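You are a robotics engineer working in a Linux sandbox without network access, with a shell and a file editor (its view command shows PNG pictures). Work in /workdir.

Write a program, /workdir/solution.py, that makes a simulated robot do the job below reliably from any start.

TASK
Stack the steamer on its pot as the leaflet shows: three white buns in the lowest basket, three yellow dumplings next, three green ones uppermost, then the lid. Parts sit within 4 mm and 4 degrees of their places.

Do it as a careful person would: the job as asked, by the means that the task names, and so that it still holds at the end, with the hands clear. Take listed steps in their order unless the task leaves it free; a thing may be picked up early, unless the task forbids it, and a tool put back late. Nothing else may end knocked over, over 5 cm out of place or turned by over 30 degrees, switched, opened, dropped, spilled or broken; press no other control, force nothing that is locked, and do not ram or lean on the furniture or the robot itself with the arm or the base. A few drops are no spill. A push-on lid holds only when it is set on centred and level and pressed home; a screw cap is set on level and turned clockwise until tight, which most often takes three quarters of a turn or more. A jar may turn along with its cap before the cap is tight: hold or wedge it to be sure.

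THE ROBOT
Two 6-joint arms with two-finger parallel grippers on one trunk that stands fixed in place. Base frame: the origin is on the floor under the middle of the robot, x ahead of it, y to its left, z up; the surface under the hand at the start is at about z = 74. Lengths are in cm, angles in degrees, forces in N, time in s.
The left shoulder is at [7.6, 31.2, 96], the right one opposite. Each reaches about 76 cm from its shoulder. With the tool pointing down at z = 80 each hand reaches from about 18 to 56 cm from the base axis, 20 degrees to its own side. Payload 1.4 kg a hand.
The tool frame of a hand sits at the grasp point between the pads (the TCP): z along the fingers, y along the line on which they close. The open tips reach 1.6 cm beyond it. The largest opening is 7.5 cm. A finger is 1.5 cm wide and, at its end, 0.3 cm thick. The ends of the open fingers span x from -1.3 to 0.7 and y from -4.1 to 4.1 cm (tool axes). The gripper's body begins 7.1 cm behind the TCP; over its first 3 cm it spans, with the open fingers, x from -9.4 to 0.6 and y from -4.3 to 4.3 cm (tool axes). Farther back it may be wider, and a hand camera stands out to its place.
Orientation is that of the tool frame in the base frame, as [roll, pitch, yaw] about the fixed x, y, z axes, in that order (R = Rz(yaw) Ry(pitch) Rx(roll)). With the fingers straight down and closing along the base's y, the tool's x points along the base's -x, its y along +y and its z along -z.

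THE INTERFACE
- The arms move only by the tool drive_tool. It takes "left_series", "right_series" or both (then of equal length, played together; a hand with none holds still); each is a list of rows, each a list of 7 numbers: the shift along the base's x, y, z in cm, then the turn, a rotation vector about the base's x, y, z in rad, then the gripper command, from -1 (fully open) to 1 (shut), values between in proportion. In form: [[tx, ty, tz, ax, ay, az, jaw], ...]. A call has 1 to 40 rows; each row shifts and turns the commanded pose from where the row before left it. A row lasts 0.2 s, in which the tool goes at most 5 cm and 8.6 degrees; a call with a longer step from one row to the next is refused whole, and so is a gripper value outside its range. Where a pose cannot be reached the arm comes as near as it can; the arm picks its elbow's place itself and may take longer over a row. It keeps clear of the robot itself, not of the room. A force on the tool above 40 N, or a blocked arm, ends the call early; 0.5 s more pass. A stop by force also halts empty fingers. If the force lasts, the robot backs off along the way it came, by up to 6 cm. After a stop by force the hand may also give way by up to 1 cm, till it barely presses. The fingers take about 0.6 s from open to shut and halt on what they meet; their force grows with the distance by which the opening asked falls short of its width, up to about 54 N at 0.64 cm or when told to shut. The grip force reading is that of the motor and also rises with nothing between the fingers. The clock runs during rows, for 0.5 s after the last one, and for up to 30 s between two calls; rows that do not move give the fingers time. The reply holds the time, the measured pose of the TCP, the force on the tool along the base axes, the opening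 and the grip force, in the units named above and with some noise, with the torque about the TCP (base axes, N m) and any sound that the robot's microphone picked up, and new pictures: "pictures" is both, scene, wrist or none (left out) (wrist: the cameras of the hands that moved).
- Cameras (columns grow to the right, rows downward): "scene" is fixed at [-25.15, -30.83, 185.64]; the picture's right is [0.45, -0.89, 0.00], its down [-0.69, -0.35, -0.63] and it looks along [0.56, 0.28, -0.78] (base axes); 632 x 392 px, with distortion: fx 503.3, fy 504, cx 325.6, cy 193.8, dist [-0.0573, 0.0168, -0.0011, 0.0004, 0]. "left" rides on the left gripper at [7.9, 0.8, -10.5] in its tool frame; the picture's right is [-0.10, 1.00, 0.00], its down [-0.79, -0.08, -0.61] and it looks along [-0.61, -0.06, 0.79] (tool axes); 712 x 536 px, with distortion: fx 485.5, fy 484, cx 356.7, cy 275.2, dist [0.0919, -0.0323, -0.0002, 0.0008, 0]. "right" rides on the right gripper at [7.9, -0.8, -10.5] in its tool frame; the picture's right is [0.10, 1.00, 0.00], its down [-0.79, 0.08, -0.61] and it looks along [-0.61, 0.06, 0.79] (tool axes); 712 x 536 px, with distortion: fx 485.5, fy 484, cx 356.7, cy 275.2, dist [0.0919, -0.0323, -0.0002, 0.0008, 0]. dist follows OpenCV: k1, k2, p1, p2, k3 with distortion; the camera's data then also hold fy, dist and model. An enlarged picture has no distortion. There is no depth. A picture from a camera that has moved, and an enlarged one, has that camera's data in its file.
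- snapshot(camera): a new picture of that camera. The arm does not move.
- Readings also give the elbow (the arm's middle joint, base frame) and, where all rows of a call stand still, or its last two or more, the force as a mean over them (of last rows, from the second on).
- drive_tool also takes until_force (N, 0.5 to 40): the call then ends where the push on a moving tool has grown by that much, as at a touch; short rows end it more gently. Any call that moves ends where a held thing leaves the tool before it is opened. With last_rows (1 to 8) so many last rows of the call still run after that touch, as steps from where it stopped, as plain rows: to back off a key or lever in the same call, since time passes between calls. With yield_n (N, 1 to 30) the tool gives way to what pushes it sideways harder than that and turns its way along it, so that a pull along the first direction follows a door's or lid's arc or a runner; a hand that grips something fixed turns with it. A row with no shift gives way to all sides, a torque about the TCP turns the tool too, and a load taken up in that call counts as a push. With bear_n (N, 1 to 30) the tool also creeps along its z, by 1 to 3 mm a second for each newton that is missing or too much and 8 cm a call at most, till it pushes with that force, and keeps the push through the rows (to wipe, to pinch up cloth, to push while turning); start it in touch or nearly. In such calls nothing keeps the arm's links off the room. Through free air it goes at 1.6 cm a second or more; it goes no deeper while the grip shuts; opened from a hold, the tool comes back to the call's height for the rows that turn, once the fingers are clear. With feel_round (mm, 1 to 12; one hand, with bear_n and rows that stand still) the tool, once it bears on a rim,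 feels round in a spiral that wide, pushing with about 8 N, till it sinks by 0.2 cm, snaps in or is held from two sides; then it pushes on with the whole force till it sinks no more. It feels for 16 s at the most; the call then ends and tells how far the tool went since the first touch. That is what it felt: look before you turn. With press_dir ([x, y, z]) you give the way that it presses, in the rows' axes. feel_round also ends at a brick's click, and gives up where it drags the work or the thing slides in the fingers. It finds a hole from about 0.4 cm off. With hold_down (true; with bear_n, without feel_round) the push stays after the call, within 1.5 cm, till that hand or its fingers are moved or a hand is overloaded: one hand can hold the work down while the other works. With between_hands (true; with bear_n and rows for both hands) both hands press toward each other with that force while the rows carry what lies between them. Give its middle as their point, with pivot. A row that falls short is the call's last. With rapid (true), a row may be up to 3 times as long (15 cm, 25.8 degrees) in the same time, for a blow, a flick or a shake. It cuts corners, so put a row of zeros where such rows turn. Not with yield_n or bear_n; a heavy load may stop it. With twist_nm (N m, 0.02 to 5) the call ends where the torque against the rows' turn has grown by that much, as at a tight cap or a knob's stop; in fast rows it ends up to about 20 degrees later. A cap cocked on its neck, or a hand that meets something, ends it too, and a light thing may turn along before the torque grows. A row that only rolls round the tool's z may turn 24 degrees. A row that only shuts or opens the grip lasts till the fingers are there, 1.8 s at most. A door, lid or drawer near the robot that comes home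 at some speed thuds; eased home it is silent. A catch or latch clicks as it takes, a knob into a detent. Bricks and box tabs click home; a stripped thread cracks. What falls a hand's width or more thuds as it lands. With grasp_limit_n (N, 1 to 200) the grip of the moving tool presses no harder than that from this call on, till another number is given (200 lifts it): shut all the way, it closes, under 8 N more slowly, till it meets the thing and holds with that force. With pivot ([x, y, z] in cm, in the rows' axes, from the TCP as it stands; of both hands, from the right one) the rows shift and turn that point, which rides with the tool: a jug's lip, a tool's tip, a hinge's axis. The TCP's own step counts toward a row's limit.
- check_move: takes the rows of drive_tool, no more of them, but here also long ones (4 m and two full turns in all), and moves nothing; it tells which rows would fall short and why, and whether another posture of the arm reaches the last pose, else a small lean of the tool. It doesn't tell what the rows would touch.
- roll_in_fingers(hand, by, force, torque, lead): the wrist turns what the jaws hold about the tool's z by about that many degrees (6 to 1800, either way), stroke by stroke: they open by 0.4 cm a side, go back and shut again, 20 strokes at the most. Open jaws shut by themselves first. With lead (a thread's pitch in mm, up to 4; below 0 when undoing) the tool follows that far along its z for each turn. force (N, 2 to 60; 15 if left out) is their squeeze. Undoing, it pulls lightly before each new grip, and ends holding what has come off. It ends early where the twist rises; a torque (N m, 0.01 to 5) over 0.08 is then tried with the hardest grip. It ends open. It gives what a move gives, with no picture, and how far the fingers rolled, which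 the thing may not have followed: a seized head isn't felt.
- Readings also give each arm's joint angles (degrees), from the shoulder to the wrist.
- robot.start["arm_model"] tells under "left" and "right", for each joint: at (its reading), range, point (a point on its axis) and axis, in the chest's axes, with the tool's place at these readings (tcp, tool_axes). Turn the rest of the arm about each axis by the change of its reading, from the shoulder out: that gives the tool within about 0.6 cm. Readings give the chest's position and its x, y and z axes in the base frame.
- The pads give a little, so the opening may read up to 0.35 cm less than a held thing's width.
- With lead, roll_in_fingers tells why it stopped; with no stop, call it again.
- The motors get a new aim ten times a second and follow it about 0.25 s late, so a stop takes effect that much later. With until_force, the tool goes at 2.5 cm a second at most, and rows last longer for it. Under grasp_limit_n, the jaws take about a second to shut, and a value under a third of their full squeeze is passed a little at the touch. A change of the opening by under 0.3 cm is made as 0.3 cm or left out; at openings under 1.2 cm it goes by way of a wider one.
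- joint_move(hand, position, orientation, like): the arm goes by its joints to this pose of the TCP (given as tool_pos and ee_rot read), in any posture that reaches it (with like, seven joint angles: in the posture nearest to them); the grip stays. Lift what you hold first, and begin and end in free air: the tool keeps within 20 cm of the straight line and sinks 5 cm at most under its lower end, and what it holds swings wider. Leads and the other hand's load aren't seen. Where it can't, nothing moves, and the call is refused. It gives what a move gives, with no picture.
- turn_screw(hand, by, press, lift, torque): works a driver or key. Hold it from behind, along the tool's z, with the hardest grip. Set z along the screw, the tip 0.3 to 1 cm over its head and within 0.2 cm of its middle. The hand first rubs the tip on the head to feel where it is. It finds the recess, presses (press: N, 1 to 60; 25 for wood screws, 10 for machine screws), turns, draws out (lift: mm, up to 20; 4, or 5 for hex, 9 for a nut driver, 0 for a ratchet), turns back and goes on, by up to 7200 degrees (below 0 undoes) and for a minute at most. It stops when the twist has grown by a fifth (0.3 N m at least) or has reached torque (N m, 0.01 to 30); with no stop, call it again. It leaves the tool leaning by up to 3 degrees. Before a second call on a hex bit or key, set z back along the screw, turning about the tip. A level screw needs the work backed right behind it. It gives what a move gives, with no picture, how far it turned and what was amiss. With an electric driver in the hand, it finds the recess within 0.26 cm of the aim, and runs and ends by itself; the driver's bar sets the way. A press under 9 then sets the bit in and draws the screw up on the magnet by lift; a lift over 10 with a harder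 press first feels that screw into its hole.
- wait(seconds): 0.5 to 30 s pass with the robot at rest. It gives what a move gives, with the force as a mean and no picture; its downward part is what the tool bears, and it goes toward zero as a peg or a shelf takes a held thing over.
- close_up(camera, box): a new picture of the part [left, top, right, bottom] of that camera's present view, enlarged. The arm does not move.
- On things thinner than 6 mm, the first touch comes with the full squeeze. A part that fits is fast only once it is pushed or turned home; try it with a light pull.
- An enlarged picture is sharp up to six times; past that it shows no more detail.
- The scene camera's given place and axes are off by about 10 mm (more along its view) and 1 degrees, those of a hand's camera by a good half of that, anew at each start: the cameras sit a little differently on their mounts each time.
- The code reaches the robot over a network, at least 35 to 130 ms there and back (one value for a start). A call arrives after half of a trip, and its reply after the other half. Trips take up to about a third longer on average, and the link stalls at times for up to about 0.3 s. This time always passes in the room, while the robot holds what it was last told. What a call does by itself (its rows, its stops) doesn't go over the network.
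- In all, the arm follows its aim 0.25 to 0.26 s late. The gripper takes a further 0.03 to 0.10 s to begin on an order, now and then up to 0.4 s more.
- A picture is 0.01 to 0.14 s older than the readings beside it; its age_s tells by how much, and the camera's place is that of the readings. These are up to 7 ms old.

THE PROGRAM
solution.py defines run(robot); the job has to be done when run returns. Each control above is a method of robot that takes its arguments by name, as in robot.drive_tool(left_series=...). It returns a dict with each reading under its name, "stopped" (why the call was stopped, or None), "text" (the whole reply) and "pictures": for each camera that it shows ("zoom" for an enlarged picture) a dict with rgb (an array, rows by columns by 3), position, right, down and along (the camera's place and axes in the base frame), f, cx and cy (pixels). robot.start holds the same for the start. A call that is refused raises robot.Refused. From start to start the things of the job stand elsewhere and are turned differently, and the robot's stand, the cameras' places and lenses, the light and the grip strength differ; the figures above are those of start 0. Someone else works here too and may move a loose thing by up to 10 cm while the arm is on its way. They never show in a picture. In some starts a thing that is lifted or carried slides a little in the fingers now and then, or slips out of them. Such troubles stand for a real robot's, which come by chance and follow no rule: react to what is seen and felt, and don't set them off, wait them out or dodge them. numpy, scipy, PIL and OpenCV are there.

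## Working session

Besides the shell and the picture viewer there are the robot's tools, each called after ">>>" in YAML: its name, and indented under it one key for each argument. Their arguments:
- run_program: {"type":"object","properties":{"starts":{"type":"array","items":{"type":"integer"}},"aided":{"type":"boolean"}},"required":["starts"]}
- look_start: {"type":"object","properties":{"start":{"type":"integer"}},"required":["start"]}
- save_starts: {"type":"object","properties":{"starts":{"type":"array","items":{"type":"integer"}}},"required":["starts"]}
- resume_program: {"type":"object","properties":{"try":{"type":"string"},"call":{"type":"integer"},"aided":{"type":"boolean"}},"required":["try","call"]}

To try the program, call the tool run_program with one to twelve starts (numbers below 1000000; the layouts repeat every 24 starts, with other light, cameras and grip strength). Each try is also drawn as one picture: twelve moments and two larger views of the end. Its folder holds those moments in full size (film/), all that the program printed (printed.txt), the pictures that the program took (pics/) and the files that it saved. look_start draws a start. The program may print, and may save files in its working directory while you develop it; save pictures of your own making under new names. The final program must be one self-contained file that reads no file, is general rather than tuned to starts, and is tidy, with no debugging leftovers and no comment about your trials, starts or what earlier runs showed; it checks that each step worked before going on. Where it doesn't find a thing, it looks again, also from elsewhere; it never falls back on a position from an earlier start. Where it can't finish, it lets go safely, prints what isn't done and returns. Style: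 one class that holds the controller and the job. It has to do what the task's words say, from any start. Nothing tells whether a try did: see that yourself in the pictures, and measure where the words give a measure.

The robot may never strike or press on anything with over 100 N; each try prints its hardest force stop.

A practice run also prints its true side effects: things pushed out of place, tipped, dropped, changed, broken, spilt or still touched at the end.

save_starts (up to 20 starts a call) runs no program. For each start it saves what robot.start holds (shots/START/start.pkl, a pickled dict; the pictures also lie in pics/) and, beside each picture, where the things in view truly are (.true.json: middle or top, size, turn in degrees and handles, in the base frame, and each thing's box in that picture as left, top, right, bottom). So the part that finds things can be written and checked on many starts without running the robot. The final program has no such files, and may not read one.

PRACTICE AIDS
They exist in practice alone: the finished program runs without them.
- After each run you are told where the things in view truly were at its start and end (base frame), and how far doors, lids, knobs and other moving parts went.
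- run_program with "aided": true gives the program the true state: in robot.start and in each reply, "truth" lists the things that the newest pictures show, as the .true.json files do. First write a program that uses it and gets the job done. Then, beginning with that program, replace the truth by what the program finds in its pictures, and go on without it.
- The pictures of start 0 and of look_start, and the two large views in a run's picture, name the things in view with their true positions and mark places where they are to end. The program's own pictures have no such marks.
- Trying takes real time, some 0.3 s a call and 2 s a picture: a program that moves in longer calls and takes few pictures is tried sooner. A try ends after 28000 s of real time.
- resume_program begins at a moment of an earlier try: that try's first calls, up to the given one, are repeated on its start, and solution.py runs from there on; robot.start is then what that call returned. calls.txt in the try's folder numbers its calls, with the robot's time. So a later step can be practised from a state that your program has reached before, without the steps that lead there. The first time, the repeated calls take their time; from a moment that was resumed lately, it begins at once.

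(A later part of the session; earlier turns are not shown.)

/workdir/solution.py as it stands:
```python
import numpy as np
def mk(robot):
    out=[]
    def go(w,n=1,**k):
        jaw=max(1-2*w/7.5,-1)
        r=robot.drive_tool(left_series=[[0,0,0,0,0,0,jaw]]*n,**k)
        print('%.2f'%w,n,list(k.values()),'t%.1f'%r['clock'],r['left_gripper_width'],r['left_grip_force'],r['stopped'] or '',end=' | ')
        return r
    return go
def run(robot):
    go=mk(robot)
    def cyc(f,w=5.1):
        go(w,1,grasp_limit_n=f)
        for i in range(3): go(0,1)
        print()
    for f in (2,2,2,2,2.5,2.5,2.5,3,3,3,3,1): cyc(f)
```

View /tmp/a.png

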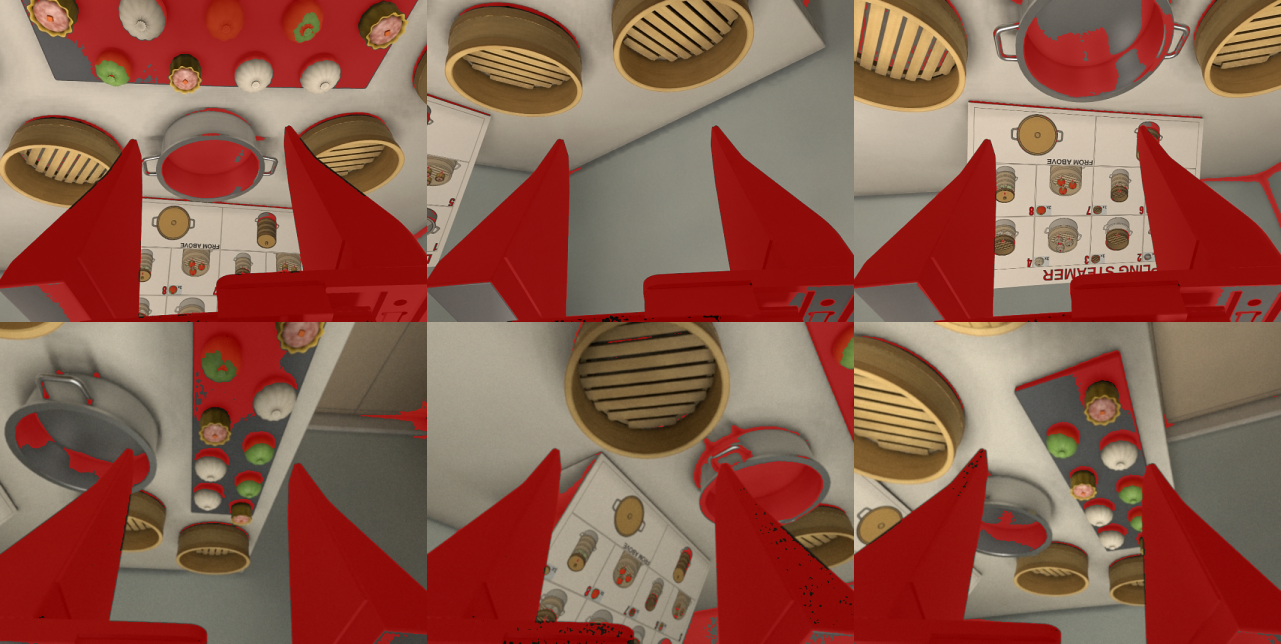

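```bash
cd /workdir; wc -l src/*.py; cat mk.sh; cat src/a_head.py
```

```text
  434 src/a_head.py
  343 src/b_est.py
  150 src/c_find.py
  238 src/d_plan.py
  167 src/e_move.py
  371 src/f_job.py
   84 src/z_dev.py
 1787 total
#!/bin/bash
# usage: mk.sh [experiment file]
cd /workdir; cat src/[a-y]_*.py src/z_dev.py $1 > solution.py; python -c "import ast;ast.parse(open('solution.py').read())"
"""Stack the dumpling steamer on its pot as the leaflet shows.

Both hand cameras look at the table. One Kalman filter matches the outlines of the
parts to the pictures and so learns where the parts are and how each arm truly
differs from its readings. Every part is then picked, measured in the hand, set
down and checked, in the order of the leaflet. Lengths are in cm, angles in degrees.
"""
from contextlib import suppress

import cv2
import numpy as np
from numpy.linalg import inv, norm
from scipy.spatial.distance import cdist
from scipy.spatial.transform import Rotation


class Record:
    """A bundle of named values."""

    def __init__(self, **values):
        self.__dict__.update(values)


class Setback(Exception):
    """A step did not work out as planned."""


# ---------------------------------------------------------------- the robot
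HANDS = ("left", "right")
OTHER = {"left": "right", "right": "left"}
SIDE = {"left": 1, "right": -1}
UP = np.array([0.0, 0.0, 1.0])
AXES = np.eye(3)[[2, 1, 1, 1, 0, 2]]
UPPER_ARM, FOREARM, ELBOW_SET = 26.4, np.hypot(6, 24.5), np.arctan2(6, 24.5)
STRETCH = 51.0                                   # shoulder to wrist, just short of straight
JOINT_LOW = np.array([-100, -80, 15, -83, -82, -113])
JOINT_HIGH = np.array([100, 112, 165, 83, 82, 113])
FRICTION = np.array([0.33, 0.2, 0.5, 0.65, 0.58, 0.77])  # how far an unloaded joint trails its aim
DRAG = np.array([0, 0.14, 0.09, 0.35, 1.2, 0])           # and how much farther for each N m on it
DROOP = np.array([0, 0.04, 0.02, 0.1, 0.7, 0])           # how far it gives to each N m of the arm's weight
GIVE = np.array([0.7, 0.7, 0.7, 5.7, 5.7, 5.7])          # and to each N m of a load
DRIFT = np.array([0.03, 0.03, 0.03, 0.05, 0.05, 0.05])   # how far the commanded pose may stray from its record
SHOULDER_LIFT = np.eye(6)[1]
BACKLASH = np.array([0.13, 0.07, 0.02, 0.02, 0.08, 0.04])
LINK_MASSES = ((1, (0, 0, 13), 1.2), (2, (-5, 0, 12), 1.0), (3, (0, 0, 5), 0.45),
               (4, (0, 0, 1), 0.4), (5, (0, 0, 7), 0.7))
FULL_OPENING = 7.5
TRUNK_FRONT, TRUNK_TOP = 15.0, 94.0
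ARM_MARGIN = 2.0                                 # extra room between the two arms
VIEW_LEAD = 22.0                                 # from the fingers' line to the clear part of the picture
FINGERTIP = (0.55, 0.13, 1.6)                    # x, y beyond the pad, z

# What the filter learns about an arm, six numbers each: usual value and spread.
ARM_ERRORS = {
    "zero": (np.zeros(6), [2, 2, 2, 2.5, 2.5, 2.5]),
    "stand": (np.zeros(6), [1, 1, 1, 1, 1, 1]),
    "mount": (np.zeros(6), [0.5, 0.5, 0.5, 0.7, 0.7, 0.7]),
    "play": (BACKLASH, [0.05] * 6),
    "sag": ([0, 0.04, 0.03, 0.35, 0.8, 0.5], [0.01, 0.04, 0.04, 0.25, 0.4, 0.3]),
    "wobble": (np.zeros(6), [0.06, 0.06, 0.06, 0.1, 0.1, 0.1]),
    "illusion": (np.zeros(6), [0.1, 0.1, 0.1, 2, 2, 2]),   # how far off a dumpling seems between the fingers
}

# ---------------------------------------------------------------- the parts
TABLE, BOARD_TOP = 74.0, 75.2
FOOT, FLOOR = 0.8, 1.2                           # a basket's foot and slats, above its bottom
WALL = 7.55                                      # radius of the middle of a basket's wall
RING = 3.65                                      # radius on which the dumplings sit
LAYERS = ("bun", "shumai", "green")

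# rings: (radius, height, half that shows it); hull: (radius, height) of a convex body;
# solids: (inner radius, outer radius, bottom, top); spots: (radius, height) showing the tint.
SHAPES = {
    "pot": Record(
        radius=8.3, height=6.0, tint="plain", spots=[(7.8, 6.0)],
        rings=[(8.27, 6.0, "far"), (8.3, 6.0, "near"), (7.35, 5.82, "far face"), (7.42, 5.96, "near face")],
        sides=[], solids=[(7.3, 8.3, 0, 6.0), (0, 7.4, 0, 0.3)]),
    "basket": Record(
        radius=7.9, height=5.8, tint="yellow", spots=[(7.55, 5.8)],
        rings=[(8.0, 5.8, "far"), (7.97, 5.78, "near"), (7.28, 5.67, "far face"), (7.31, 5.74, "near face"),
               (7.97, 0.77, "near")],
        sides=[(7.95, 1.2, 5.5)], solids=[(7.2, 7.9, FOOT, 5.8), (0, 7.0, 0, FLOOR)]),
    "lid": Record(
        radius=7.9, height=5.9, tint="yellow", spots=[(5.0, 3.6)],
        rings=[(8.0, 2.93, "far"), (7.98, 2.98, "near"), (7.98, 0.79, "near")],
        sides=[(7.97, 1.1, 2.8)], solids=[(0, 7.9, FOOT, 3.1), (0, 5.0, 0, 3.8), (0, 3.0, 0, 4.1), (0, 1.2, 0, 5.9)]),
    "bun": Record(
        radius=2.3, height=3.4, tint="white", spots=[(1.0, 2.6)],
        hull=[(1.5, 0), (2.0, .3), (2.22, .8), (2.29, 1.35), (2.2, 1.95), (1.76, 2.55), (1.05, 2.97), (.48, 3.4)], sides=[],
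        solids=[(0, 2.3, 0, 1.9), (0, 1.8, 0, 2.6), (0, 0.9, 0, 3.4)]),
    "shumai": Record(
        radius=1.85, height=3.2, tint="pink", spots=[(0.8, 3.0)],
        hull=[(1.55, 0), (1.77, .3), (1.8, 1.0), (1.78, 2.9)], sides=[],
        solids=[(0, 1.85, 0, 3.2)]),
    "green": Record(
        radius=2.0, height=3.2, tint="green", spots=[(0.9, 2.4)],
        hull=[(1.3, 0), (1.75, .28), (1.95, .75), (2.0, 1.27), (1.92, 1.85), (1.54, 2.4), (.92, 2.8), (.42, 3.2)], sides=[],
        solids=[(0, 2.0, 0, 1.8), (0, 1.6, 0, 2.45), (0, 0.8, 0, 3.2)]),
}
HANDLE = np.array([(8.5, 2.2), (9.6, 2.05), (10.3, 1.3), (10.3, -1.3), (9.6, -2.05), (8.5, -2.2)])
HANDLE_HEIGHT, HANDLE_WIRE = 4.75, 0.33
BOARD_SIZE = np.array([40.0, 12.0])
LEAFLET_BEHIND, LEAFLET_LEAN, LEAFLET_TOP = 13.5, 0.45, 101.0
WORK_AREA = ((16, 94), (-32, 54))

# How a part is held: at which height, where on the fingers, how wide they then read, how hard; its mass (kg).
HOLDS = {
    "basket": Record(height=4.9, pinch=(0, 0, 0), width=0.62, force=35, mass=0.09),
    "lid": Record(height=5.25, pinch=(0, 0, 1.0), width=2.1, force=25, mass=0.08),
    "bun": Record(height=1.35, pinch=(0.35, 0, 1.05), width=4.05, force=4, mass=0.03),
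    "shumai": Record(height=2.1, pinch=(0.3, 0, 0.85), width=3.08, force=4, mass=0.02),
    "green": Record(height=1.27, pinch=(0.35, 0, 1.05), width=3.32, force=4, mass=0.02),
}
RELEASE = 0.9                                    # how much wider the fingers go to let go
DROPS = (0.1, 0.45, 0.8)                         # heights over the slats at which a dumpling may be let go
LIFT = 3.5                                       # how far above its grip a hand is clear of a part
PARTS = {"basket": 3, "lid": 1, "pot": 1, "green": 3, "shumai": 3, "bun": 3}

# Tolerances of a trim: shifts along and turns about x, y, z.
ROUGH = (0.25, 0.25, 0.6, 2.5, 2.5, 2.5)
GRASPING = (0.15, 0.15, 0.18, 2.5, 2.5, 2.5)
AIMING = (0.08, 0.08, 0.2, 3, 3, 3)
SETTING = (0.14, 0.14, 0.45, 5, 5, 5)
SEATING = (0.09, 0.09, 0.2, 1.3, 1.3, 1.3)

# How far a placed part may be off: sideways, in height, in tilt and in the turn of its slats.
SOFT_LIMITS, LIMITS, TASK_LIMITS = (0.28, 0.4, 10, 1), (0.24, 0.25, 2.5, 2), (0.4, 0.4, 4, 4)

# Tool poses well above the table: place, heading, tilt.
PARKED = {"left": ((27, 44, 98), 0, 10), "right": ((28, -30, 98), 0, 10)}
SURVEY = {
    "left": (((44, 20, 98), -35, 12), ((50, 30, 94), -70, 15), ((58, 34, 97), 5, 32), ((60, 20, 96), -10, 35),
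             ((52, 8, 98), -35, 25), ((36, 8, 95), -75, 12)),
    "right": (((40, 2, 96), 45, 18), ((52, -4, 98), 45, 32), ((42, -14, 97), 0, 14), ((27, -10, 96), 50, 2),
              ((30, 2, 96), 20, 14), ((44, 2, 94), 80, 25)),
}
SEARCH_PLACES = ((50, 16), (36, 0), (60, 30), (74, 34), (76, 16), (62, 2), (48, -14), (28, -10), (36, -24))

OUTLINE_ERROR = np.array([0.03, 0.03, 0.03, 0.2, 0.2, 0.2])
SOFT_OUTLINE_ERROR = np.array([0.05, 0.05, 0.05, 3, 3, 3])

# Spreads of a thing's pose: shifts along x, y, z and tilts about x, y.
STANDING = (1.0, 1.0, 0.02, 0.1, 0.1)            # newly found on a flat top
NUDGED = (0.5, 0.5, 0.05, 0.5, 0.5)              # touched where it stands
CARRIED = (0.08, 0.04, 0.08, 0.8, 0.8)           # after a move in the fingers
SLID = (0.7, 0.7, 0.7, 6, 6)                     # after a slide in the fingers


# ---------------------------------------------------------------- geometry
def frame(shift=(0, 0, 0), turn=(0, 0, 0)):
    """Transforms from shifts and rotation vectors. Like all helpers here, it takes stacks."""
    shift, turn = np.broadcast_arrays(np.asarray(shift, float), np.asarray(turn, float))
    pose = np.zeros(shift.shape[:-1] + (4, 4))
    rotation = Rotation.from_rotvec(np.radians(turn).reshape(-1, 3)).as_matrix()
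    pose[..., :3, :3] = rotation.reshape(shift.shape[:-1] + (3, 3))
    pose[..., :3, 3] = shift
    pose[..., 3, 3] = 1
    return pose


def nudge(six):
    return frame(six[..., :3], six[..., 3:])


def spin(axis, angle):
    return frame(turn=np.asarray(angle, float)[..., None] * np.eye(3)[axis])


def apply(pose, points):
    return np.asarray(points) @ np.swapaxes(pose[..., :3, :3], -1, -2) + pose[..., None, :3, 3]


def step(start, end):
    """The shift and the rotation vector, in outer axes, from one pose to another."""
    rotation = end[..., :3, :3] @ np.swapaxes(start[..., :3, :3], -1, -2)
    turn = Rotation.from_matrix(rotation.reshape(-1, 3, 3)).as_rotvec(degrees=True)
    return np.concatenate([end[..., :3, 3] - start[..., :3, 3], turn.reshape(rotation.shape[:-1])], -1)


def unit(vectors):
    return vectors / np.maximum(norm(vectors, axis=-1, keepdims=True), 1e-9)


def level(angle):
    angle = np.radians(angle)
    return np.stack([np.cos(angle), np.sin(angle), 0 * angle], -1)


def bearing(vector):
    return np.degrees(np.arctan2(vector[..., 1], vector[..., 0]))


def wrap(angle, period=360):
    return (angle + period / 2) % period - period / 2


def grid(*axes):
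    return [a.ravel() for a in np.meshgrid(*axes, indexing="ij")]


def tool_pose(place, heading, tilt):
    """Fingers down, then raised by tilt toward heading; the camera hangs below and behind."""
    return frame(place) @ spin(2, heading) @ spin(1, 180 - np.asarray(tilt, float))


# ---------------------------------------------------------------- the arm as it reads
def shoulder(hand):
    return np.array([6.0, 30.0 * SIDE[hand], 96.0])


def links(hand, joints):
    """The frames of the six joints and of the tool."""
    origins = (shoulder(hand), (2, 0, 0), (0, 0, UPPER_ARM), (-6, 0, 24.5), (0, 0, 7.41), (0, 0, 0))
    frames = [np.eye(4)]
    for i, origin in enumerate(origins):
        frames.append(frames[-1] @ frame(origin, joints[..., i, None] * AXES[i]))
    return frames[1:] + [frames[-1] @ frame((4.4, 0, 16.62))]


def forward(hand, joints):
    return links(hand, joints)[-1]


def inverse(hand, pose):
    """Joint angles for a tool pose, and the room left to the arm's limits (below 0: out of reach)."""
    x_axis, z_axis = pose[..., :3, 0], pose[..., :3, 2]
    wrist = pose[..., :3, 3] - 4.4 * x_axis - 16.62 * z_axis - shoulder(hand)
    swing = bearing(wrist)
    ahead, across = level(swing), level(swing + 90)
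    pitch = np.arctan2((z_axis * ahead).sum(-1), z_axis[..., 2]) % (2 * np.pi)
    out = norm(wrist[..., :2], axis=-1) - 2 - 7.41 * np.sin(pitch)
    up = wrist[..., 2] - 7.41 * np.cos(pitch)
    span = np.hypot(out, up)
    bend = np.arccos(np.clip((span ** 2 - UPPER_ARM ** 2 - FOREARM ** 2) / (2 * UPPER_ARM * FOREARM), -1, 1))
    lean = np.arctan2(out, up) - np.arctan2(FOREARM * np.sin(bend), UPPER_ARM + FOREARM * np.cos(bend))
    unrolled = ahead * np.cos(pitch)[..., None] - np.sin(pitch)[..., None] * UP
    roll = np.arctan2((np.cross(unrolled, x_axis) * z_axis).sum(-1), (unrolled * x_axis).sum(-1))
    yaw = -np.arcsin(np.clip((z_axis * across).sum(-1), -1, 1))
    elbow = bend + ELBOW_SET
    joints = np.degrees(np.stack([np.radians(swing), lean, elbow, pitch - lean - elbow, yaw, roll], -1))
    room = np.minimum(joints - JOINT_LOW, JOINT_HIGH - joints).min(-1) / 5
    return joints, np.minimum(room, STRETCH - span)


def weight_torques(hand, joints, masses=LINK_MASSES):
    frames = links(hand, joints)
    torques = np.zeros(joints.shape)
    for link, centre, mass in masses:
        centre = apply(frames[link], [centre])[..., 0, :]
        for j in range(min(link + 1, 6)):
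            moment = np.cross(centre - frames[j][..., :3, 3], (0, 0, -0.0981 * mass))
            torques[..., j] += (moment * (frames[j][..., :3, :3] @ AXES[j])).sum(-1)
    return torques


def above(hand, pose, height, tip=0):
    """Tool poses raised by a height and tipped up on the way, as a stretched arm has to lift them."""
    place = pose[..., :3, 3]
    sideways = level(bearing(place - shoulder(hand)) - 90)
    return frame(place + height * UP, np.asarray(0.9 * height + tip)[..., None] * sideways) @ frame(-place) @ pose


def finger(side, opening):
    """Points on the edges of one wedge-shaped finger, in the tool frame."""
    low, high = np.arange(1.6, -7.1, -0.43), np.array([1.6, 1, 0.3, -0.5, -1.4, -2.4, -3.9, -5, -7])
    z = np.r_[low, high]
    x = np.r_[0.65 + 0 * low, np.interp(-high, [-1.6, 0.3, 2.4, 3.9, 5, 7], [-0.7, -2.3, -4.4, -6.2, -8.6, -9.4])]
    thickness = np.interp(-z, [-1.6, -0.8, 1.1, 2.5, 7], [0.3, 0.45, 0.52, 1.05, 2.4])
    return np.vstack([np.c_[x, side * (opening / 2 + t), z] for t in (0 * z, thickness)])


# ---------------------------------------------------------------- pictures
def project(view, points):
    """Pixels of points given in the camera's frame."""
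    depth = np.maximum(points[..., 2], 1.0)
    x, y = points[..., 0] / depth, points[..., 1] / depth
    k1, k2, p1, p2 = view.distortion[:4]
    r2 = np.minimum(x * x + y * y, 1.5)
    gain = 1 + r2 * (k1 + k2 * r2)
    return np.stack([x * gain + 2 * p1 * x * y + p2 * (r2 + 2 * x * x),
                     y * gain + 2 * p2 * x * y + p1 * (r2 + 2 * y * y)], -1) * view.focal + view.centre


def lookup(image, pixels, *layer):
    """Values of an image (or of layers of a stack of images) at the nearest pixels."""
    rows, columns = image.shape[-2:]
    return image[(*layer, np.clip(pixels[..., 1] + 0.5, 0, rows - 1).astype(int),
                  np.clip(pixels[..., 0] + 0.5, 0, columns - 1).astype(int))]


def edge_maps(soft):
    """For eight directions, how surely an edge runs near each pixel (fine and coarse), and the grain."""
    gx, gy = (cv2.Sobel(soft, cv2.CV_32F, *order, scale=0.125) for order in ((1, 0), (0, 1)))
    xx, xy, yy = (cv2.blur((a * b).sum(2), (3, 3)) for a, b in ((gx, gx), (gx, gy), (gy, gy)))
    grain = max(0.12, 2.5 * float(np.sqrt(np.percentile(xx + yy, 30))))
    fine, coarse = [], []
    for c, s, _ in level(np.arange(8) * 22.5).tolist():
        across = c * c * xx + 2 * c * s * xy + s * s * yy
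        strength = np.sqrt(np.maximum(across - 4 * (xx + yy - across), 0))
        sure = (255 * strength / (strength + grain)).astype(np.uint8)
        fine.append(cv2.blur(sure, (3, 3)))
        coarse.append(cv2.blur(cv2.dilate(sure, np.ones((7, 7))), (5, 5)))
    return np.array(fine), np.array(coarse), grain


def tint_maps(rgb):
    """Which pixels have which colour, with the greys of the picture taken as neutral."""
    log = np.log(cv2.GaussianBlur(rgb.astype(np.float32), (0, 0), 1.2) + 6)
    red, blue, light = log[..., 0] - log[..., 1], log[..., 2] - log[..., 1], log.mean(2)
    grey = (light > np.percentile(light, 50)) & (abs(red) < 0.25) & (abs(blue) < 0.3)
    white = light.max()
    if grey.any():
        red, blue, white = red - np.median(red[grey]), blue - np.median(blue[grey]), np.median(light[grey])
    plain = (abs(red) < 0.15) & (blue > -0.2)
    return {"green": (red < -0.14) & (blue < -0.25), "pink": (red > 0.14) & (blue > -0.22),
            "yellow": (red > -0.02) & (blue < -0.16), "plain": plain,
            "white": plain & (light > white - 0.6), "dark": light < white - 0.6}


def outline(kind, eye):
    """Points and tangents of the edges that a part shows to an eye, all in the part's frame."""
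    shape = SHAPES[kind]
    points, tangents = [], []
    if kind in LAYERS:
        sight = eye - (0, 0, shape.height / 2)
        first = unit(np.cross(sight, (1e-3, 0, 1)))
        circle = level(np.arange(0, 361, 2.0))
        normals = circle[:, :1] * first + circle[:, 1:2] * np.cross(unit(sight), first)
        normals = unit(normals + sight * 0.85 * shape.radius / (sight @ sight))
        radii, heights = np.array(shape.hull).T
        outermost = (np.outer(norm(normals[:, :2], axis=1), radii) + np.outer(normals[:, 2], heights)).argmax(1)
        edge = np.c_[unit(normals[:, :2]) * radii[outermost, None], heights[outermost]]
        lengths = np.r_[0, np.cumsum(norm(np.cross(np.diff(edge, axis=0), unit(sight)), axis=1))]
        edge = np.stack([np.interp(np.arange(40) / 40 * lengths[-1], lengths, column) for column in edge.T], 1)
        points.append(edge)
        tangents.append(unit(np.roll(edge, 1, 0) - np.roll(edge, -1, 0)))
    else:
        outward = level(np.arange(0, 360, np.clip(norm(eye) / 6, 2, 5)))
        for radius, height, half in shape.rings:
            ring = outward * radius + (0, 0, height)
            sight = unit(eye - ring)
            keep = (sight * outward).sum(1) * (1 if "near" in half else -1) > 0.02
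            if "face" in half:
                keep &= sight[:, 2] > 0.25
            points.append(ring[keep])
            tangents.append(np.cross(UP, outward[keep]))
    for radius, bottom, top in shape.sides:
        heights = np.arange(bottom, top, 0.4)
        if norm(eye[:2]) > max(1.1 * radius, 0.5 * eye[2]):
            for side in (-1, 1):
                angle = bearing(eye) + side * np.degrees(np.arccos(radius / norm(eye[:2])))
                points.append(radius * level(angle) + np.outer(heights, UP))
                tangents.append(np.tile(UP, (len(heights), 1)))
    return np.vstack(points), np.vstack(tangents)


def distance(kind, points):
    """How far points lie outside a part (below 0: inside), in the part's frame."""
    radius, height = np.hypot(points[..., 0], points[..., 1]), points[..., 2]
    least = np.inf
    for inner, outer, bottom, top in SHAPES[kind].solids:
        out = np.maximum(radius - outer, inner - radius) if inner else radius - outer
        up = np.maximum(height - top, bottom - height)
        least = np.minimum(least, np.hypot(np.maximum(out, 0), np.maximum(up, 0)) + np.minimum(np.maximum(out, up), 0))
    return least


def surface(kind):
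    """Points on a part's rims, in its frame."""
    circle = level(np.arange(0, 360, 30.0 if kind in LAYERS else 12.0))
    rims = SHAPES[kind].hull[:4] if kind in LAYERS else [(7.0, 0), (7.9, FOOT), SHAPES[kind].rings[0][:2]]
    return np.vstack([radius * circle + (0, 0, height) for radius, height in rims])


def body_grip(kind, heading, tilt, roll):
    """The tool's pose in the frame of a dumpling or the lid that it holds."""
    hold = HOLDS[kind]
    return tool_pose(hold.height * UP, heading, tilt) @ spin(2, roll) @ frame(np.negative(hold.pinch))


def wall_grip(heading, tilt, side):
    """The tool's pose in the frame of a basket whose wall it pinches."""
    height = HOLDS["basket"].height + np.clip(0.02 * (tilt - 45), -0.2, 0.4)
    return tool_pose(WALL * level(heading + 90 * side) + 0.15 * level(heading) + np.outer(height, UP), heading, tilt)


def blocks(kind, points, eye):
    """Which points a part hides from an eye, all in the part's frame."""
    ray = eye - points
    hidden = np.zeros(len(points), bool)
    a, b = (ray[:, :2] ** 2).sum(1) + 1e-9, (ray[:, :2] * points[:, :2]).sum(1)
    for inner, outer, bottom, top in SHAPES[kind].solids:
        radius = (inner + outer) / 2 if inner else outer - 0.15
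        root = np.sqrt(np.maximum(b * b - a * ((points[:, :2] ** 2).sum(1) - radius ** 2), 0))
        enter, leave = (-b - root) / a, (-b + root) / a
        for first, last in ((enter, enter), (leave, leave)) if inner else ((enter, leave),):
            first, last = np.maximum(first, 0), np.minimum(last, 1)
            heights = points[:, 2] + np.array([first, last]) * ray[:, 2]
            hidden |= (root > 0) & (first <= last) & (heights.max(0) > bottom + 0.05) & (heights.min(0) < top - 0.12)
    return hidden


def edge_pixels(view, pose, points, tangents):
    """Pixels of edge points of a part at a pose in the camera's frame, and the normals there."""
    pixels = project(view, apply(pose, points))
    along = unit(project(view, apply(pose, points + 0.05 * tangents)) - pixels)
    return pixels, along[..., ::-1] * (1, -1)


def edge_score(view, maps, poses, points, tangents):
    """For each pose, the summed edge strength under the outline and the number of points in view."""
    normals = edge_pixels(view, poses[len(poses) // 2], points, tangents)[1]
    directions = np.round(bearing(normals) / 22.5).astype(int) % 8
    pixels = project(view, apply(poses, points))
    shown = lookup(view.clear, pixels) > 0
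    return (lookup(maps, pixels, directions) * shown).sum(1) / 255, shown.sum(1)


def trace(view, pixels, normals, reach):
    """How far along each normal the picture's edge lies, and whether there is one."""
    offsets = np.arange(-reach - 1, reach + 1.1, 0.5)
    line = pixels[:, None] + offsets[:, None] * normals[:, None]
    along = normals[:, None, ::-1] * (1, -1)
    colours = sum(cv2.remap(view.soft, (line + k * along).astype(np.float32), None, cv2.INTER_LINEAR)
                  for k in (-2, 0, 2)) / 3
    slope, offsets = norm(colours[:, 2:] - colours[:, :-2], axis=2), offsets[1:-1]
    peaks = (slope[:, 1:-1] >= slope[:, :-2]) & (slope[:, 1:-1] >= slope[:, 2:])
    best = np.argmax(peaks * slope[:, 1:-1] * np.exp(-0.5 * (offsets[1:-1] / reach) ** 2), 1)
    rows = np.arange(len(pixels))
    before, at, after = (slope[rows, best + k] for k in range(3))
    shift = 0.25 * (before - after) / np.minimum(before - 2 * at + after, -1e-6)
    return offsets[best + 1] + np.clip(shift, -0.25, 0.25), peaks[rows, best] & (at > view.grain)
```

```bash
cd /workdir; cat src/b_est.py
```

```text
class Steamer:
    """The controller and the job."""

    def __init__(self, robot):
        self.robot = robot
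        self.random = np.random.default_rng(0)
        self.things, self.slots, self.homes, self.last_places = [], [], [], {}
        self.board = self.leaflet = self.handles = None
        self.base = Record(kind="pot", thing=None)
        self.state = np.concatenate([usual for _ in HANDS for usual, _ in ARM_ERRORS.values()]).astype(float)
        self.covariance = np.diag(np.concatenate([spread for _ in HANDS for _, spread in ARM_ERRORS.values()]) ** 2)
        self.arms, self.posture = {}, {}
        for i, hand in enumerate(HANDS):
            joints = self.read_joints(robot.start, hand)
            first = 6 * len(ARM_ERRORS) * i
            self.arms[hand] = Record(
                aim=joints.copy(), jaw=-1.0, extra_lag=np.zeros((2, 6)), load=None, retreat=0, astray=False,
                mount=inv(self.read_pose(robot.start, hand)) @ self.read_camera(robot.start["pictures"][hand]),
                errors={name: slice(first + 6 * k, first + 6 * k + 6) for k, name in enumerate(ARM_ERRORS)})
            self.posture[hand] = Record(joints=joints, slack=np.zeros(6), opening=FULL_OPENING)

    # ------------------------------------------------------------ readings
    @staticmethod
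    def read_pose(reply, hand):
        turn = Rotation.from_euler("xyz", reply[hand + "_ee_rot"], degrees=True).as_rotvec(degrees=True)
        return frame(reply[hand + "_tool_pos"], turn)

    @staticmethod
    def read_camera(picture):
        axes = np.array([picture["right"], picture["down"], picture["along"]], float).T
        return frame(picture["position"], Rotation.from_matrix(axes).as_rotvec(degrees=True))

    def read_joints(self, reply, hand):
        """The joint readings, sharpened by the tool's place, which is read more finely."""
        joints = np.array(reply[hand + "_joint angles"], float)[[0, 1, 3, 4, 5, 6]] - (0, 0, 0, 0, 90, 0)
        if hand == "left":
            joints *= (-1, 1, 1, 1, -1, -1)
        pose = forward(hand, joints)
        slopes = step(pose, forward(hand, joints + 0.01 * np.eye(6)))[:, :3] / 0.01
        miss = reply[hand + "_tool_pos"] - pose[:3, 3]
        return joints + slopes @ np.linalg.solve(slopes.T @ slopes + 0.02 * np.eye(3), miss)

    # ------------------------------------------------------------ the estimate
    def assume(self, posture):
        """Take the arms to be in this posture; the part of their error that is local fades."""
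        for hand in HANDS:
            keep = np.exp(-norm(posture[hand].joints - self.posture[hand].joints) / 20)
            wobble = self.arms[hand].errors["wobble"]
            self.state[wobble] *= keep
            self.covariance[wobble] *= keep
            self.covariance[:, wobble] *= keep
            self.covariance[wobble, wobble] += (1 - keep ** 2) * np.diag(ARM_ERRORS["wobble"][1]) ** 2
        self.posture = dict(posture)

    def tool(self, hand, state=None, joints=None):
        """Where the tool truly is at the present joint readings, or would be at others."""
        state = self.state if state is None else state
        joints = self.posture[hand].joints if joints is None else joints
        error = {name: state[..., part] for name, part in self.arms[hand].errors.items()}
        true = (joints + error["zero"] + error["play"] * self.posture[hand].slack
                + error["sag"] * weight_torques(hand, joints))
        stand = frame(shoulder(hand)) @ nudge(error["stand"]) @ frame(-shoulder(hand))
        return stand @ forward(hand, true) @ frame((0, 0, -12)) @ nudge(error["wobble"]) @ frame((0, 0, 12))

    def mount(self, hand, state=None):
        state = self.state if state is None else state
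        return self.arms[hand].mount @ nudge(state[..., self.arms[hand].errors["mount"]])

    def camera(self, hand, state=None):
        return self.tool(hand, state) @ self.mount(hand, state)

    def own_pose(self, thing, state=None):
        """A thing's pose in the frame of the hand that holds it, else in the room."""
        five = (self.state if state is None else state)[..., thing.part]
        return thing.origin @ frame(five[..., :3], five[..., [3, 4, 4]] * (1, 1, 0))

    def pose(self, thing, state=None):
        pose = self.own_pose(thing, state)
        return self.tool(thing.hand, state) @ pose if thing.hand else pose

    def place(self, thing):
        return self.pose(thing)[:3, 3]

    def add(self, kind, place, spread=STANDING):
        size = len(self.state)
        self.state, self.covariance = np.pad(self.state, (0, 5)), np.pad(self.covariance, (0, 5))
        thing = Record(part=slice(size, size + 5), kind=kind, hand=None, misses=0, slats=0.0, slats_doubt=np.inf)
        self.things.append(thing)
        self.reset(thing, frame(place), spread)
        return thing

    def reset(self, thing, pose, spread, hand=None):
        """Forget where a thing was, and expect it near this pose in the room or in a hand."""
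        thing.origin, thing.hand = pose, hand
        self.forget(thing.part, np.diag(spread) ** 2)

    def forget(self, part, covariance):
        self.state[part] = self.covariance[part] = self.covariance[:, part] = 0
        self.covariance[part, part] = covariance

    def loosen(self, thing, spread):
        """Allow that a thing has moved, and with it what is stacked on it."""
        motion = np.zeros((len(self.state), 5))
        motion[thing.part] = np.diag(spread)
        for rider in self.riders(thing):
            motion[rider.part][:3] = (inv(rider.origin) @ thing.origin)[:3, :3] @ motion[thing.part][:3]
        self.covariance = self.covariance + motion @ motion.T

    def riders(self, thing):
        """The placed parts that rest on a thing, directly or not."""
        direct = [slot.thing for slot in self.slots if slot.thing and slot.below.thing is thing]
        return direct + [rider for part in direct for rider in self.riders(part)]

    def leave(self, thing, height, spread):
        """Hand a held thing over to the room, level at a height. Its place keeps its tie to the arm's errors."""
        pose = self.pose(thing)
        origin = frame((*pose[:2, 3], height), bearing(pose[:3, 0]) * UP)
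        change = np.eye(len(self.state))
        change[thing.part] = 0
        change[thing.part][:2] = self.slopes(lambda state: (inv(origin) @ self.pose(thing, state))[..., :2, 3])[1]
        self.covariance = change @ self.covariance @ change.T
        self.state[thing.part] = 0
        thing.origin, thing.hand = origin, None
        self.loosen(thing, spread)

    def slopes(self, function):
        values = function(self.state + np.vstack([0 * self.state, 0.01 * np.eye(len(self.state))]))
        return values[0], (values[1:] - values[0]).T / 0.01

    def correct(self, predict, measured, noise):
        """An iterated Kalman update with a measurement of predict(state)."""
        before = self.state
        for _ in range(3):
            expected, slopes = self.slopes(predict)
            gain = np.linalg.solve(slopes @ self.covariance @ slopes.T + noise, slopes @ self.covariance).T
            self.state = before + gain @ (measured - expected + slopes @ (self.state - before))
        self.covariance = self.covariance - gain @ slopes @ self.covariance
        self.covariance = (self.covariance + self.covariance.T) / 2

    # ------------------------------------------------------------ seeing
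    def develop(self, hand, picture):
        rgb = np.asarray(picture["rgb"])
        soft = cv2.GaussianBlur(np.sqrt(rgb.astype(np.float32)), (0, 0), 0.8)
        fine, coarse, grain = edge_maps(soft)
        return Record(hand=hand, posture=dict(self.posture), soft=soft, fine=fine, coarse=coarse, grain=grain,
                      tints=tint_maps(rgb), distortion=picture["dist"], seen=[],
                      focal=np.array([picture["f"], picture["fy"]]), centre=np.array([picture["cx"], picture["cy"]]))

    def enter(self, view):
        """Go to the moment of a view, and mark the pixels that the robot itself does not cover."""
        self.assume(view.posture)
        view.pose = self.camera(view.hand)
        view.clear = np.zeros(view.soft.shape[:2], np.uint8)
        view.clear[6:-60, 6:-6] = 1
        for hand in HANDS:
            into_view = inv(view.pose) @ self.tool(hand)
            for side in (-1, 1):
                points = apply(into_view, finger(side, self.posture[hand].opening))
                if points[:, 2].min() > 2:
                    hull = cv2.convexHull(project(view, points).astype(np.int32))
                    cv2.fillConvexPoly(view.clear, hull, 0)
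                    cv2.polylines(view.clear, [hull], True, 0, 8)
        centres, radii = self.bulk(OTHER[view.hand], self.posture[OTHER[view.hand]].joints)
        centres = apply(inv(view.pose), centres)
        for centre, pixel, radius in zip(centres, project(view, centres), radii):
            if centre[2] > 4 and abs(pixel).max() < 2000:
                cv2.circle(view.clear, pixel.astype(int).tolist(), int(radius * view.focal[0] / centre[2]), 0, -1)

    def unhidden(self, view, points, skip=None):
        """Which of these points in the room no known thing hides."""
        shown = np.ones(len(points), bool)
        for thing in self.things:
            if thing is not skip:
                local = apply(inv(self.pose(thing)), np.vstack([points, view.pose[:3, 3]]))
                shown &= ~blocks(thing.kind, local[:-1], local[-1])
        return shown

    def visible(self, view, kind, pose, skip=None):
        """The part of an outline that no part hides, for a pose in the camera's frame."""
        eye = inv(pose)[:3, 3]
        points, tangents = outline(kind, eye)
        keep = self.unhidden(view, apply(view.pose @ pose, points), skip) & (apply(pose, points)[:, 2] > 4)
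        if kind not in LAYERS:
            keep &= ~blocks(kind, points, eye)
        return points[keep], tangents[keep]

    def hunt(self, view, pose, spread, points, tangents):
        """The change of pose, within its spread, that lays an outline best on the picture's edges."""
        best, factor = np.zeros(6), np.linalg.cholesky(spread)
        trials = self.random.normal(size=(40, 6)) @ factor.T
        blur = np.median(project(view, apply(pose @ nudge(trials), points)).std(0).max(1))
        count, width = int(np.clip(25 * blur ** 2, 200, 5000)), 1.5
        while blur * width > 1.5:
            trials = best + width * self.random.normal(size=(count, 6)) @ factor.T
            trials[count // 2] = best
            maps = view.coarse if blur * width > 6 else view.fine
            total, shown = edge_score(view, maps, pose @ nudge(trials), points, tangents)
            oddness = (np.linalg.solve(factor, trials.T) ** 2).sum(0)
            best = trials[np.argmax(total / np.maximum(shown, 0.7 * shown[count // 2] + 1) - 0.003 * oddness)]
            count, width = 400, 0.55 * width
        return best

    def match(self, view, thing, least_support=0.55, most_oddness=40):
        """Fit a thing's outline to a view and learn from it. True if found, None if out of sight."""
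        def apparent(state):
            illusion = pinched * state[..., self.arms[view.hand].errors["illusion"]]
            return inv(self.camera(view.hand, state)) @ self.pose(thing, state) @ nudge(illusion)

        def relative(state):
            return step(np.eye(4), inv(pose) @ apparent(state))

        soft = thing.kind in LAYERS
        pinched = soft and thing.hand == view.hand
        view.pose = self.camera(view.hand)
        pose = apparent(self.state)
        points, tangents = self.visible(view, thing.kind, pose, thing)
        needed = 14 if pinched else 18 if soft else 40
        if lookup(view.clear, project(view, apply(pose, points))).sum() < needed or pose[2, 3] > 60:
            return None
        error = np.diag(SOFT_OUTLINE_ERROR if soft else OUTLINE_ERROR) ** 2
        size_error = inv(pose)[:3, 3] * (0.008 if pinched else 0.02 if soft else 0.002)
        error[:3, :3] += np.outer(size_error, size_error)
        slopes = self.slopes(relative)[1]
        spread = slopes @ self.covariance @ slopes.T + error
        spread[5], spread[:, 5], spread[5, 5] = 0, 0, 1e-4
        change = self.hunt(view, pose, spread, points, tangents)
        scale = max(1.0, 25 / pose[2, 3]) * (1.5 if soft else 1)
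        for reach in (3.5, 2.5, 2, 2):
            points, tangents = self.visible(view, thing.kind, pose @ nudge(change), thing)
            pixels, normals = edge_pixels(view, pose @ nudge(change), points, tangents)
            keep = lookup(view.clear, pixels) > 0
            if keep.sum() < 0.7 * needed:
                return None
            points, pixels, normals = points[keep], pixels[keep], normals[keep]
            offsets, found = trace(view, pixels, normals, reach * scale)
            moved = project(view, apply(pose @ nudge(change + 0.01 * np.eye(6)), points))
            rows, more = ((moved - pixels) * normals).sum(2).T / 0.01, np.zeros(6)
            for _ in range(4):
                misfit = offsets - rows @ more
                weights = found / (1 + (misfit / (0.3 * reach * scale)) ** 2) / (0.7 * scale) ** 2
                certainty = rows.T @ (rows * weights[:, None]) + 1e-4 * np.eye(6)
                pull = rows.T @ (weights * offsets)
                more = np.linalg.solve(certainty + inv(spread), pull - inv(spread) @ change)
            change = change + more
        support = np.mean(found & (abs(misfit) < 1.2 * scale))
        oddness = change @ inv(spread) @ change
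        view.log = getattr(view, "log", []) + [(thing, support, oddness, len(points), pixels, found)]  # DEV
        if support < least_support or oddness > most_oddness:
            return False
        self.correct(relative, change - more + np.linalg.solve(certainty, pull), inv(certainty) + error)
        return True

    def study(self, view):
        """Match all known things to a view, the best known first. One that does not fit may have moved a little."""
        self.enter(view)
        view.seen = []
        doubt = np.diag(self.covariance)
        for thing in sorted(self.things, key=lambda t: (bool(t.hand), t.kind in LAYERS, doubt[t.part][:3].sum())):
            found = self.match(view, thing, most_oddness=20)
            if found is False:
                before = self.covariance
                self.loosen(thing, SLID if thing.hand else NUDGED)
                found = self.match(view, thing, least_support=0.7, most_oddness=20)
                if not found:
                    self.covariance = before
                    thing.misses += 1
            if found:
                thing.misses = 0
                view.seen.append(thing)
        for thing in view.seen:
            if thing.kind == "basket" and not self.riders(thing):
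                self.read_slats(view, thing)
        return view

    def learn_fingertips(self, views):
        """The fingertips stay dark in all views of a camera; they tell how it sits on the hand."""
        view = views[0]
        mean = np.mean([v.soft.mean(2) for v in views], 0)
        opening = view.posture[view.hand].opening
        for side in (-1, 1):
            tip = np.array([FINGERTIP]) * (1, side, 1) + (0, side * opening / 2, 0)
            column, row = project(view, apply(inv(self.mount(view.hand)), tip))[0].astype(int)
            top, left = max(row - 80, 0), max(column - 80, 0)
            window = mean[top:row + 120, left:column + 80]
            dark = window < (np.percentile(window, 8) + np.percentile(window[:60], 50)) / 2
            labels = cv2.connectedComponents(dark.astype(np.uint8))[1]
            rows, columns = np.nonzero(labels == np.bincount(labels[-1], labels[-1] > 0).argmax())
            if rows.min() > 0:
                pixel = (left + columns[rows < rows.min() + 3].mean(), top + rows.min())
                self.correct(lambda state: project(view, apply(inv(self.mount(view.hand, state)), tip))[..., 0, :],
                             np.array(pixel), 2.0 ** 2 * np.eye(2))

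    def coloured_spots(self, view):
        """The green dumplings and the pink tops of the yellow ones: (kind, height, pixel, place)."""
        spots = []
        for kind, height, radius in (("green", 1.5, 1.85), ("shumai", 2.8, 1.2)):
            mask = cv2.morphologyEx(view.tints[SHAPES[kind].tint].astype(np.uint8), cv2.MORPH_CLOSE, np.ones((5, 5)))
            _, _, boxes, centres = cv2.connectedComponentsWithStats(mask)
            for (left, top, width, tall, area), pixel in zip(boxes[1:], centres[1:]):
                ray = view.pose[:3, :3] @ np.r_[(pixel - view.centre) / view.focal, 1]
                depth = (BOARD_TOP + height - view.pose[2, 3]) / min(ray[2], -0.1)
                size = max(width, tall) * depth / view.focal[0] / 2
                whole = min(left, top) > 0 and view.clear[top:top + tall, left:left + width].mean() > 0.97
                if whole and area > 0.6 * width * tall and 0.7 < size / radius < 1.4 and depth < 55:
                    spots.append((kind, height, pixel, view.pose[:3, 3] + depth * ray - (0, 0, height)))
        return spots

    def rough_in(self, views):
        """Bring the arms' errors down to millimetres, with the coloured dumplings as landmarks."""
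        for view in views:
            self.enter(view)
            spots = self.coloured_spots(view)
            pairs = [(i, thing, self.place(thing) - spot[3]) for i, spot in enumerate(spots)
                     for thing in self.things if thing.kind == spot[0]]
            shifts = np.array([shift for _, _, shift in pairs]).reshape(-1, 3)
            known = {}
            if len(pairs) and norm(shifts, axis=1).min() < 10:
                agree = norm(shifts[:, None] - shifts, axis=2) < 2.5
                best = np.argmax(agree.sum(1) - norm(shifts, axis=1) / 5 - 9 * (norm(shifts, axis=1) > 10))
                known = {i: thing for (i, thing, _), same in zip(pairs, agree[best]) if same}
            for i in sorted(range(len(spots)), key=lambda i: i not in known):
                kind, height, pixel, place = spots[i]
                thing = known.get(i) or self.add(kind, place, (10, 10, 0.1, 0.1, 0.1))
                self.correct(lambda state: project(view, apply(
                    inv(self.camera(view.hand, state)) @ self.pose(thing, state), [(0, 0, height)]))[..., 0, :],
                    pixel, 2.5 ** 2 * np.eye(2))
        self.things = []

    def bulk(self, hand, joints):
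        """Balls (centres, radii) that cover an arm's links, gripper body and camera."""
        lens = self.mount(hand)[:3]
        balls = [(-0.6, y, -8.5, 1.6) for y in (-4.5, -1.5, 1.5, 4.5)]
        balls += [(x, y, -8.5, 2.0) for x in (-4, -8) for y in (-4, 0, 4)]
        balls += [(-4.4, 0, z, 3.4) for z in (-11.5, -14.5, -17.5)]
        balls += [(*(lens[:, 3] - behind * lens[:, 2]), radius) for behind, radius in ((0.6, 1.2), (2.3, 1.8))]
        balls += [(x, 0, -12.3, 0.9) for x in (0.5, 2.5, 4.5, 6.5)]
        balls = np.array(balls)
        frames = links(hand, joints + self.state[self.arms[hand].errors["zero"]])
        centres = [apply(self.tool(hand, joints=joints), balls[:, :3]),
                   apply(frames[1], [(0, 0, z) for z in (14, 20, UPPER_ARM)]),
                   apply(frames[2], [(-6, 0, z) for z in (0, 6, 12, 18, 24.5)]), apply(frames[3], [(0, 0, 4)])]
        return np.concatenate(centres, -2), np.r_[balls[:, 3], [4.0] * 9]
```

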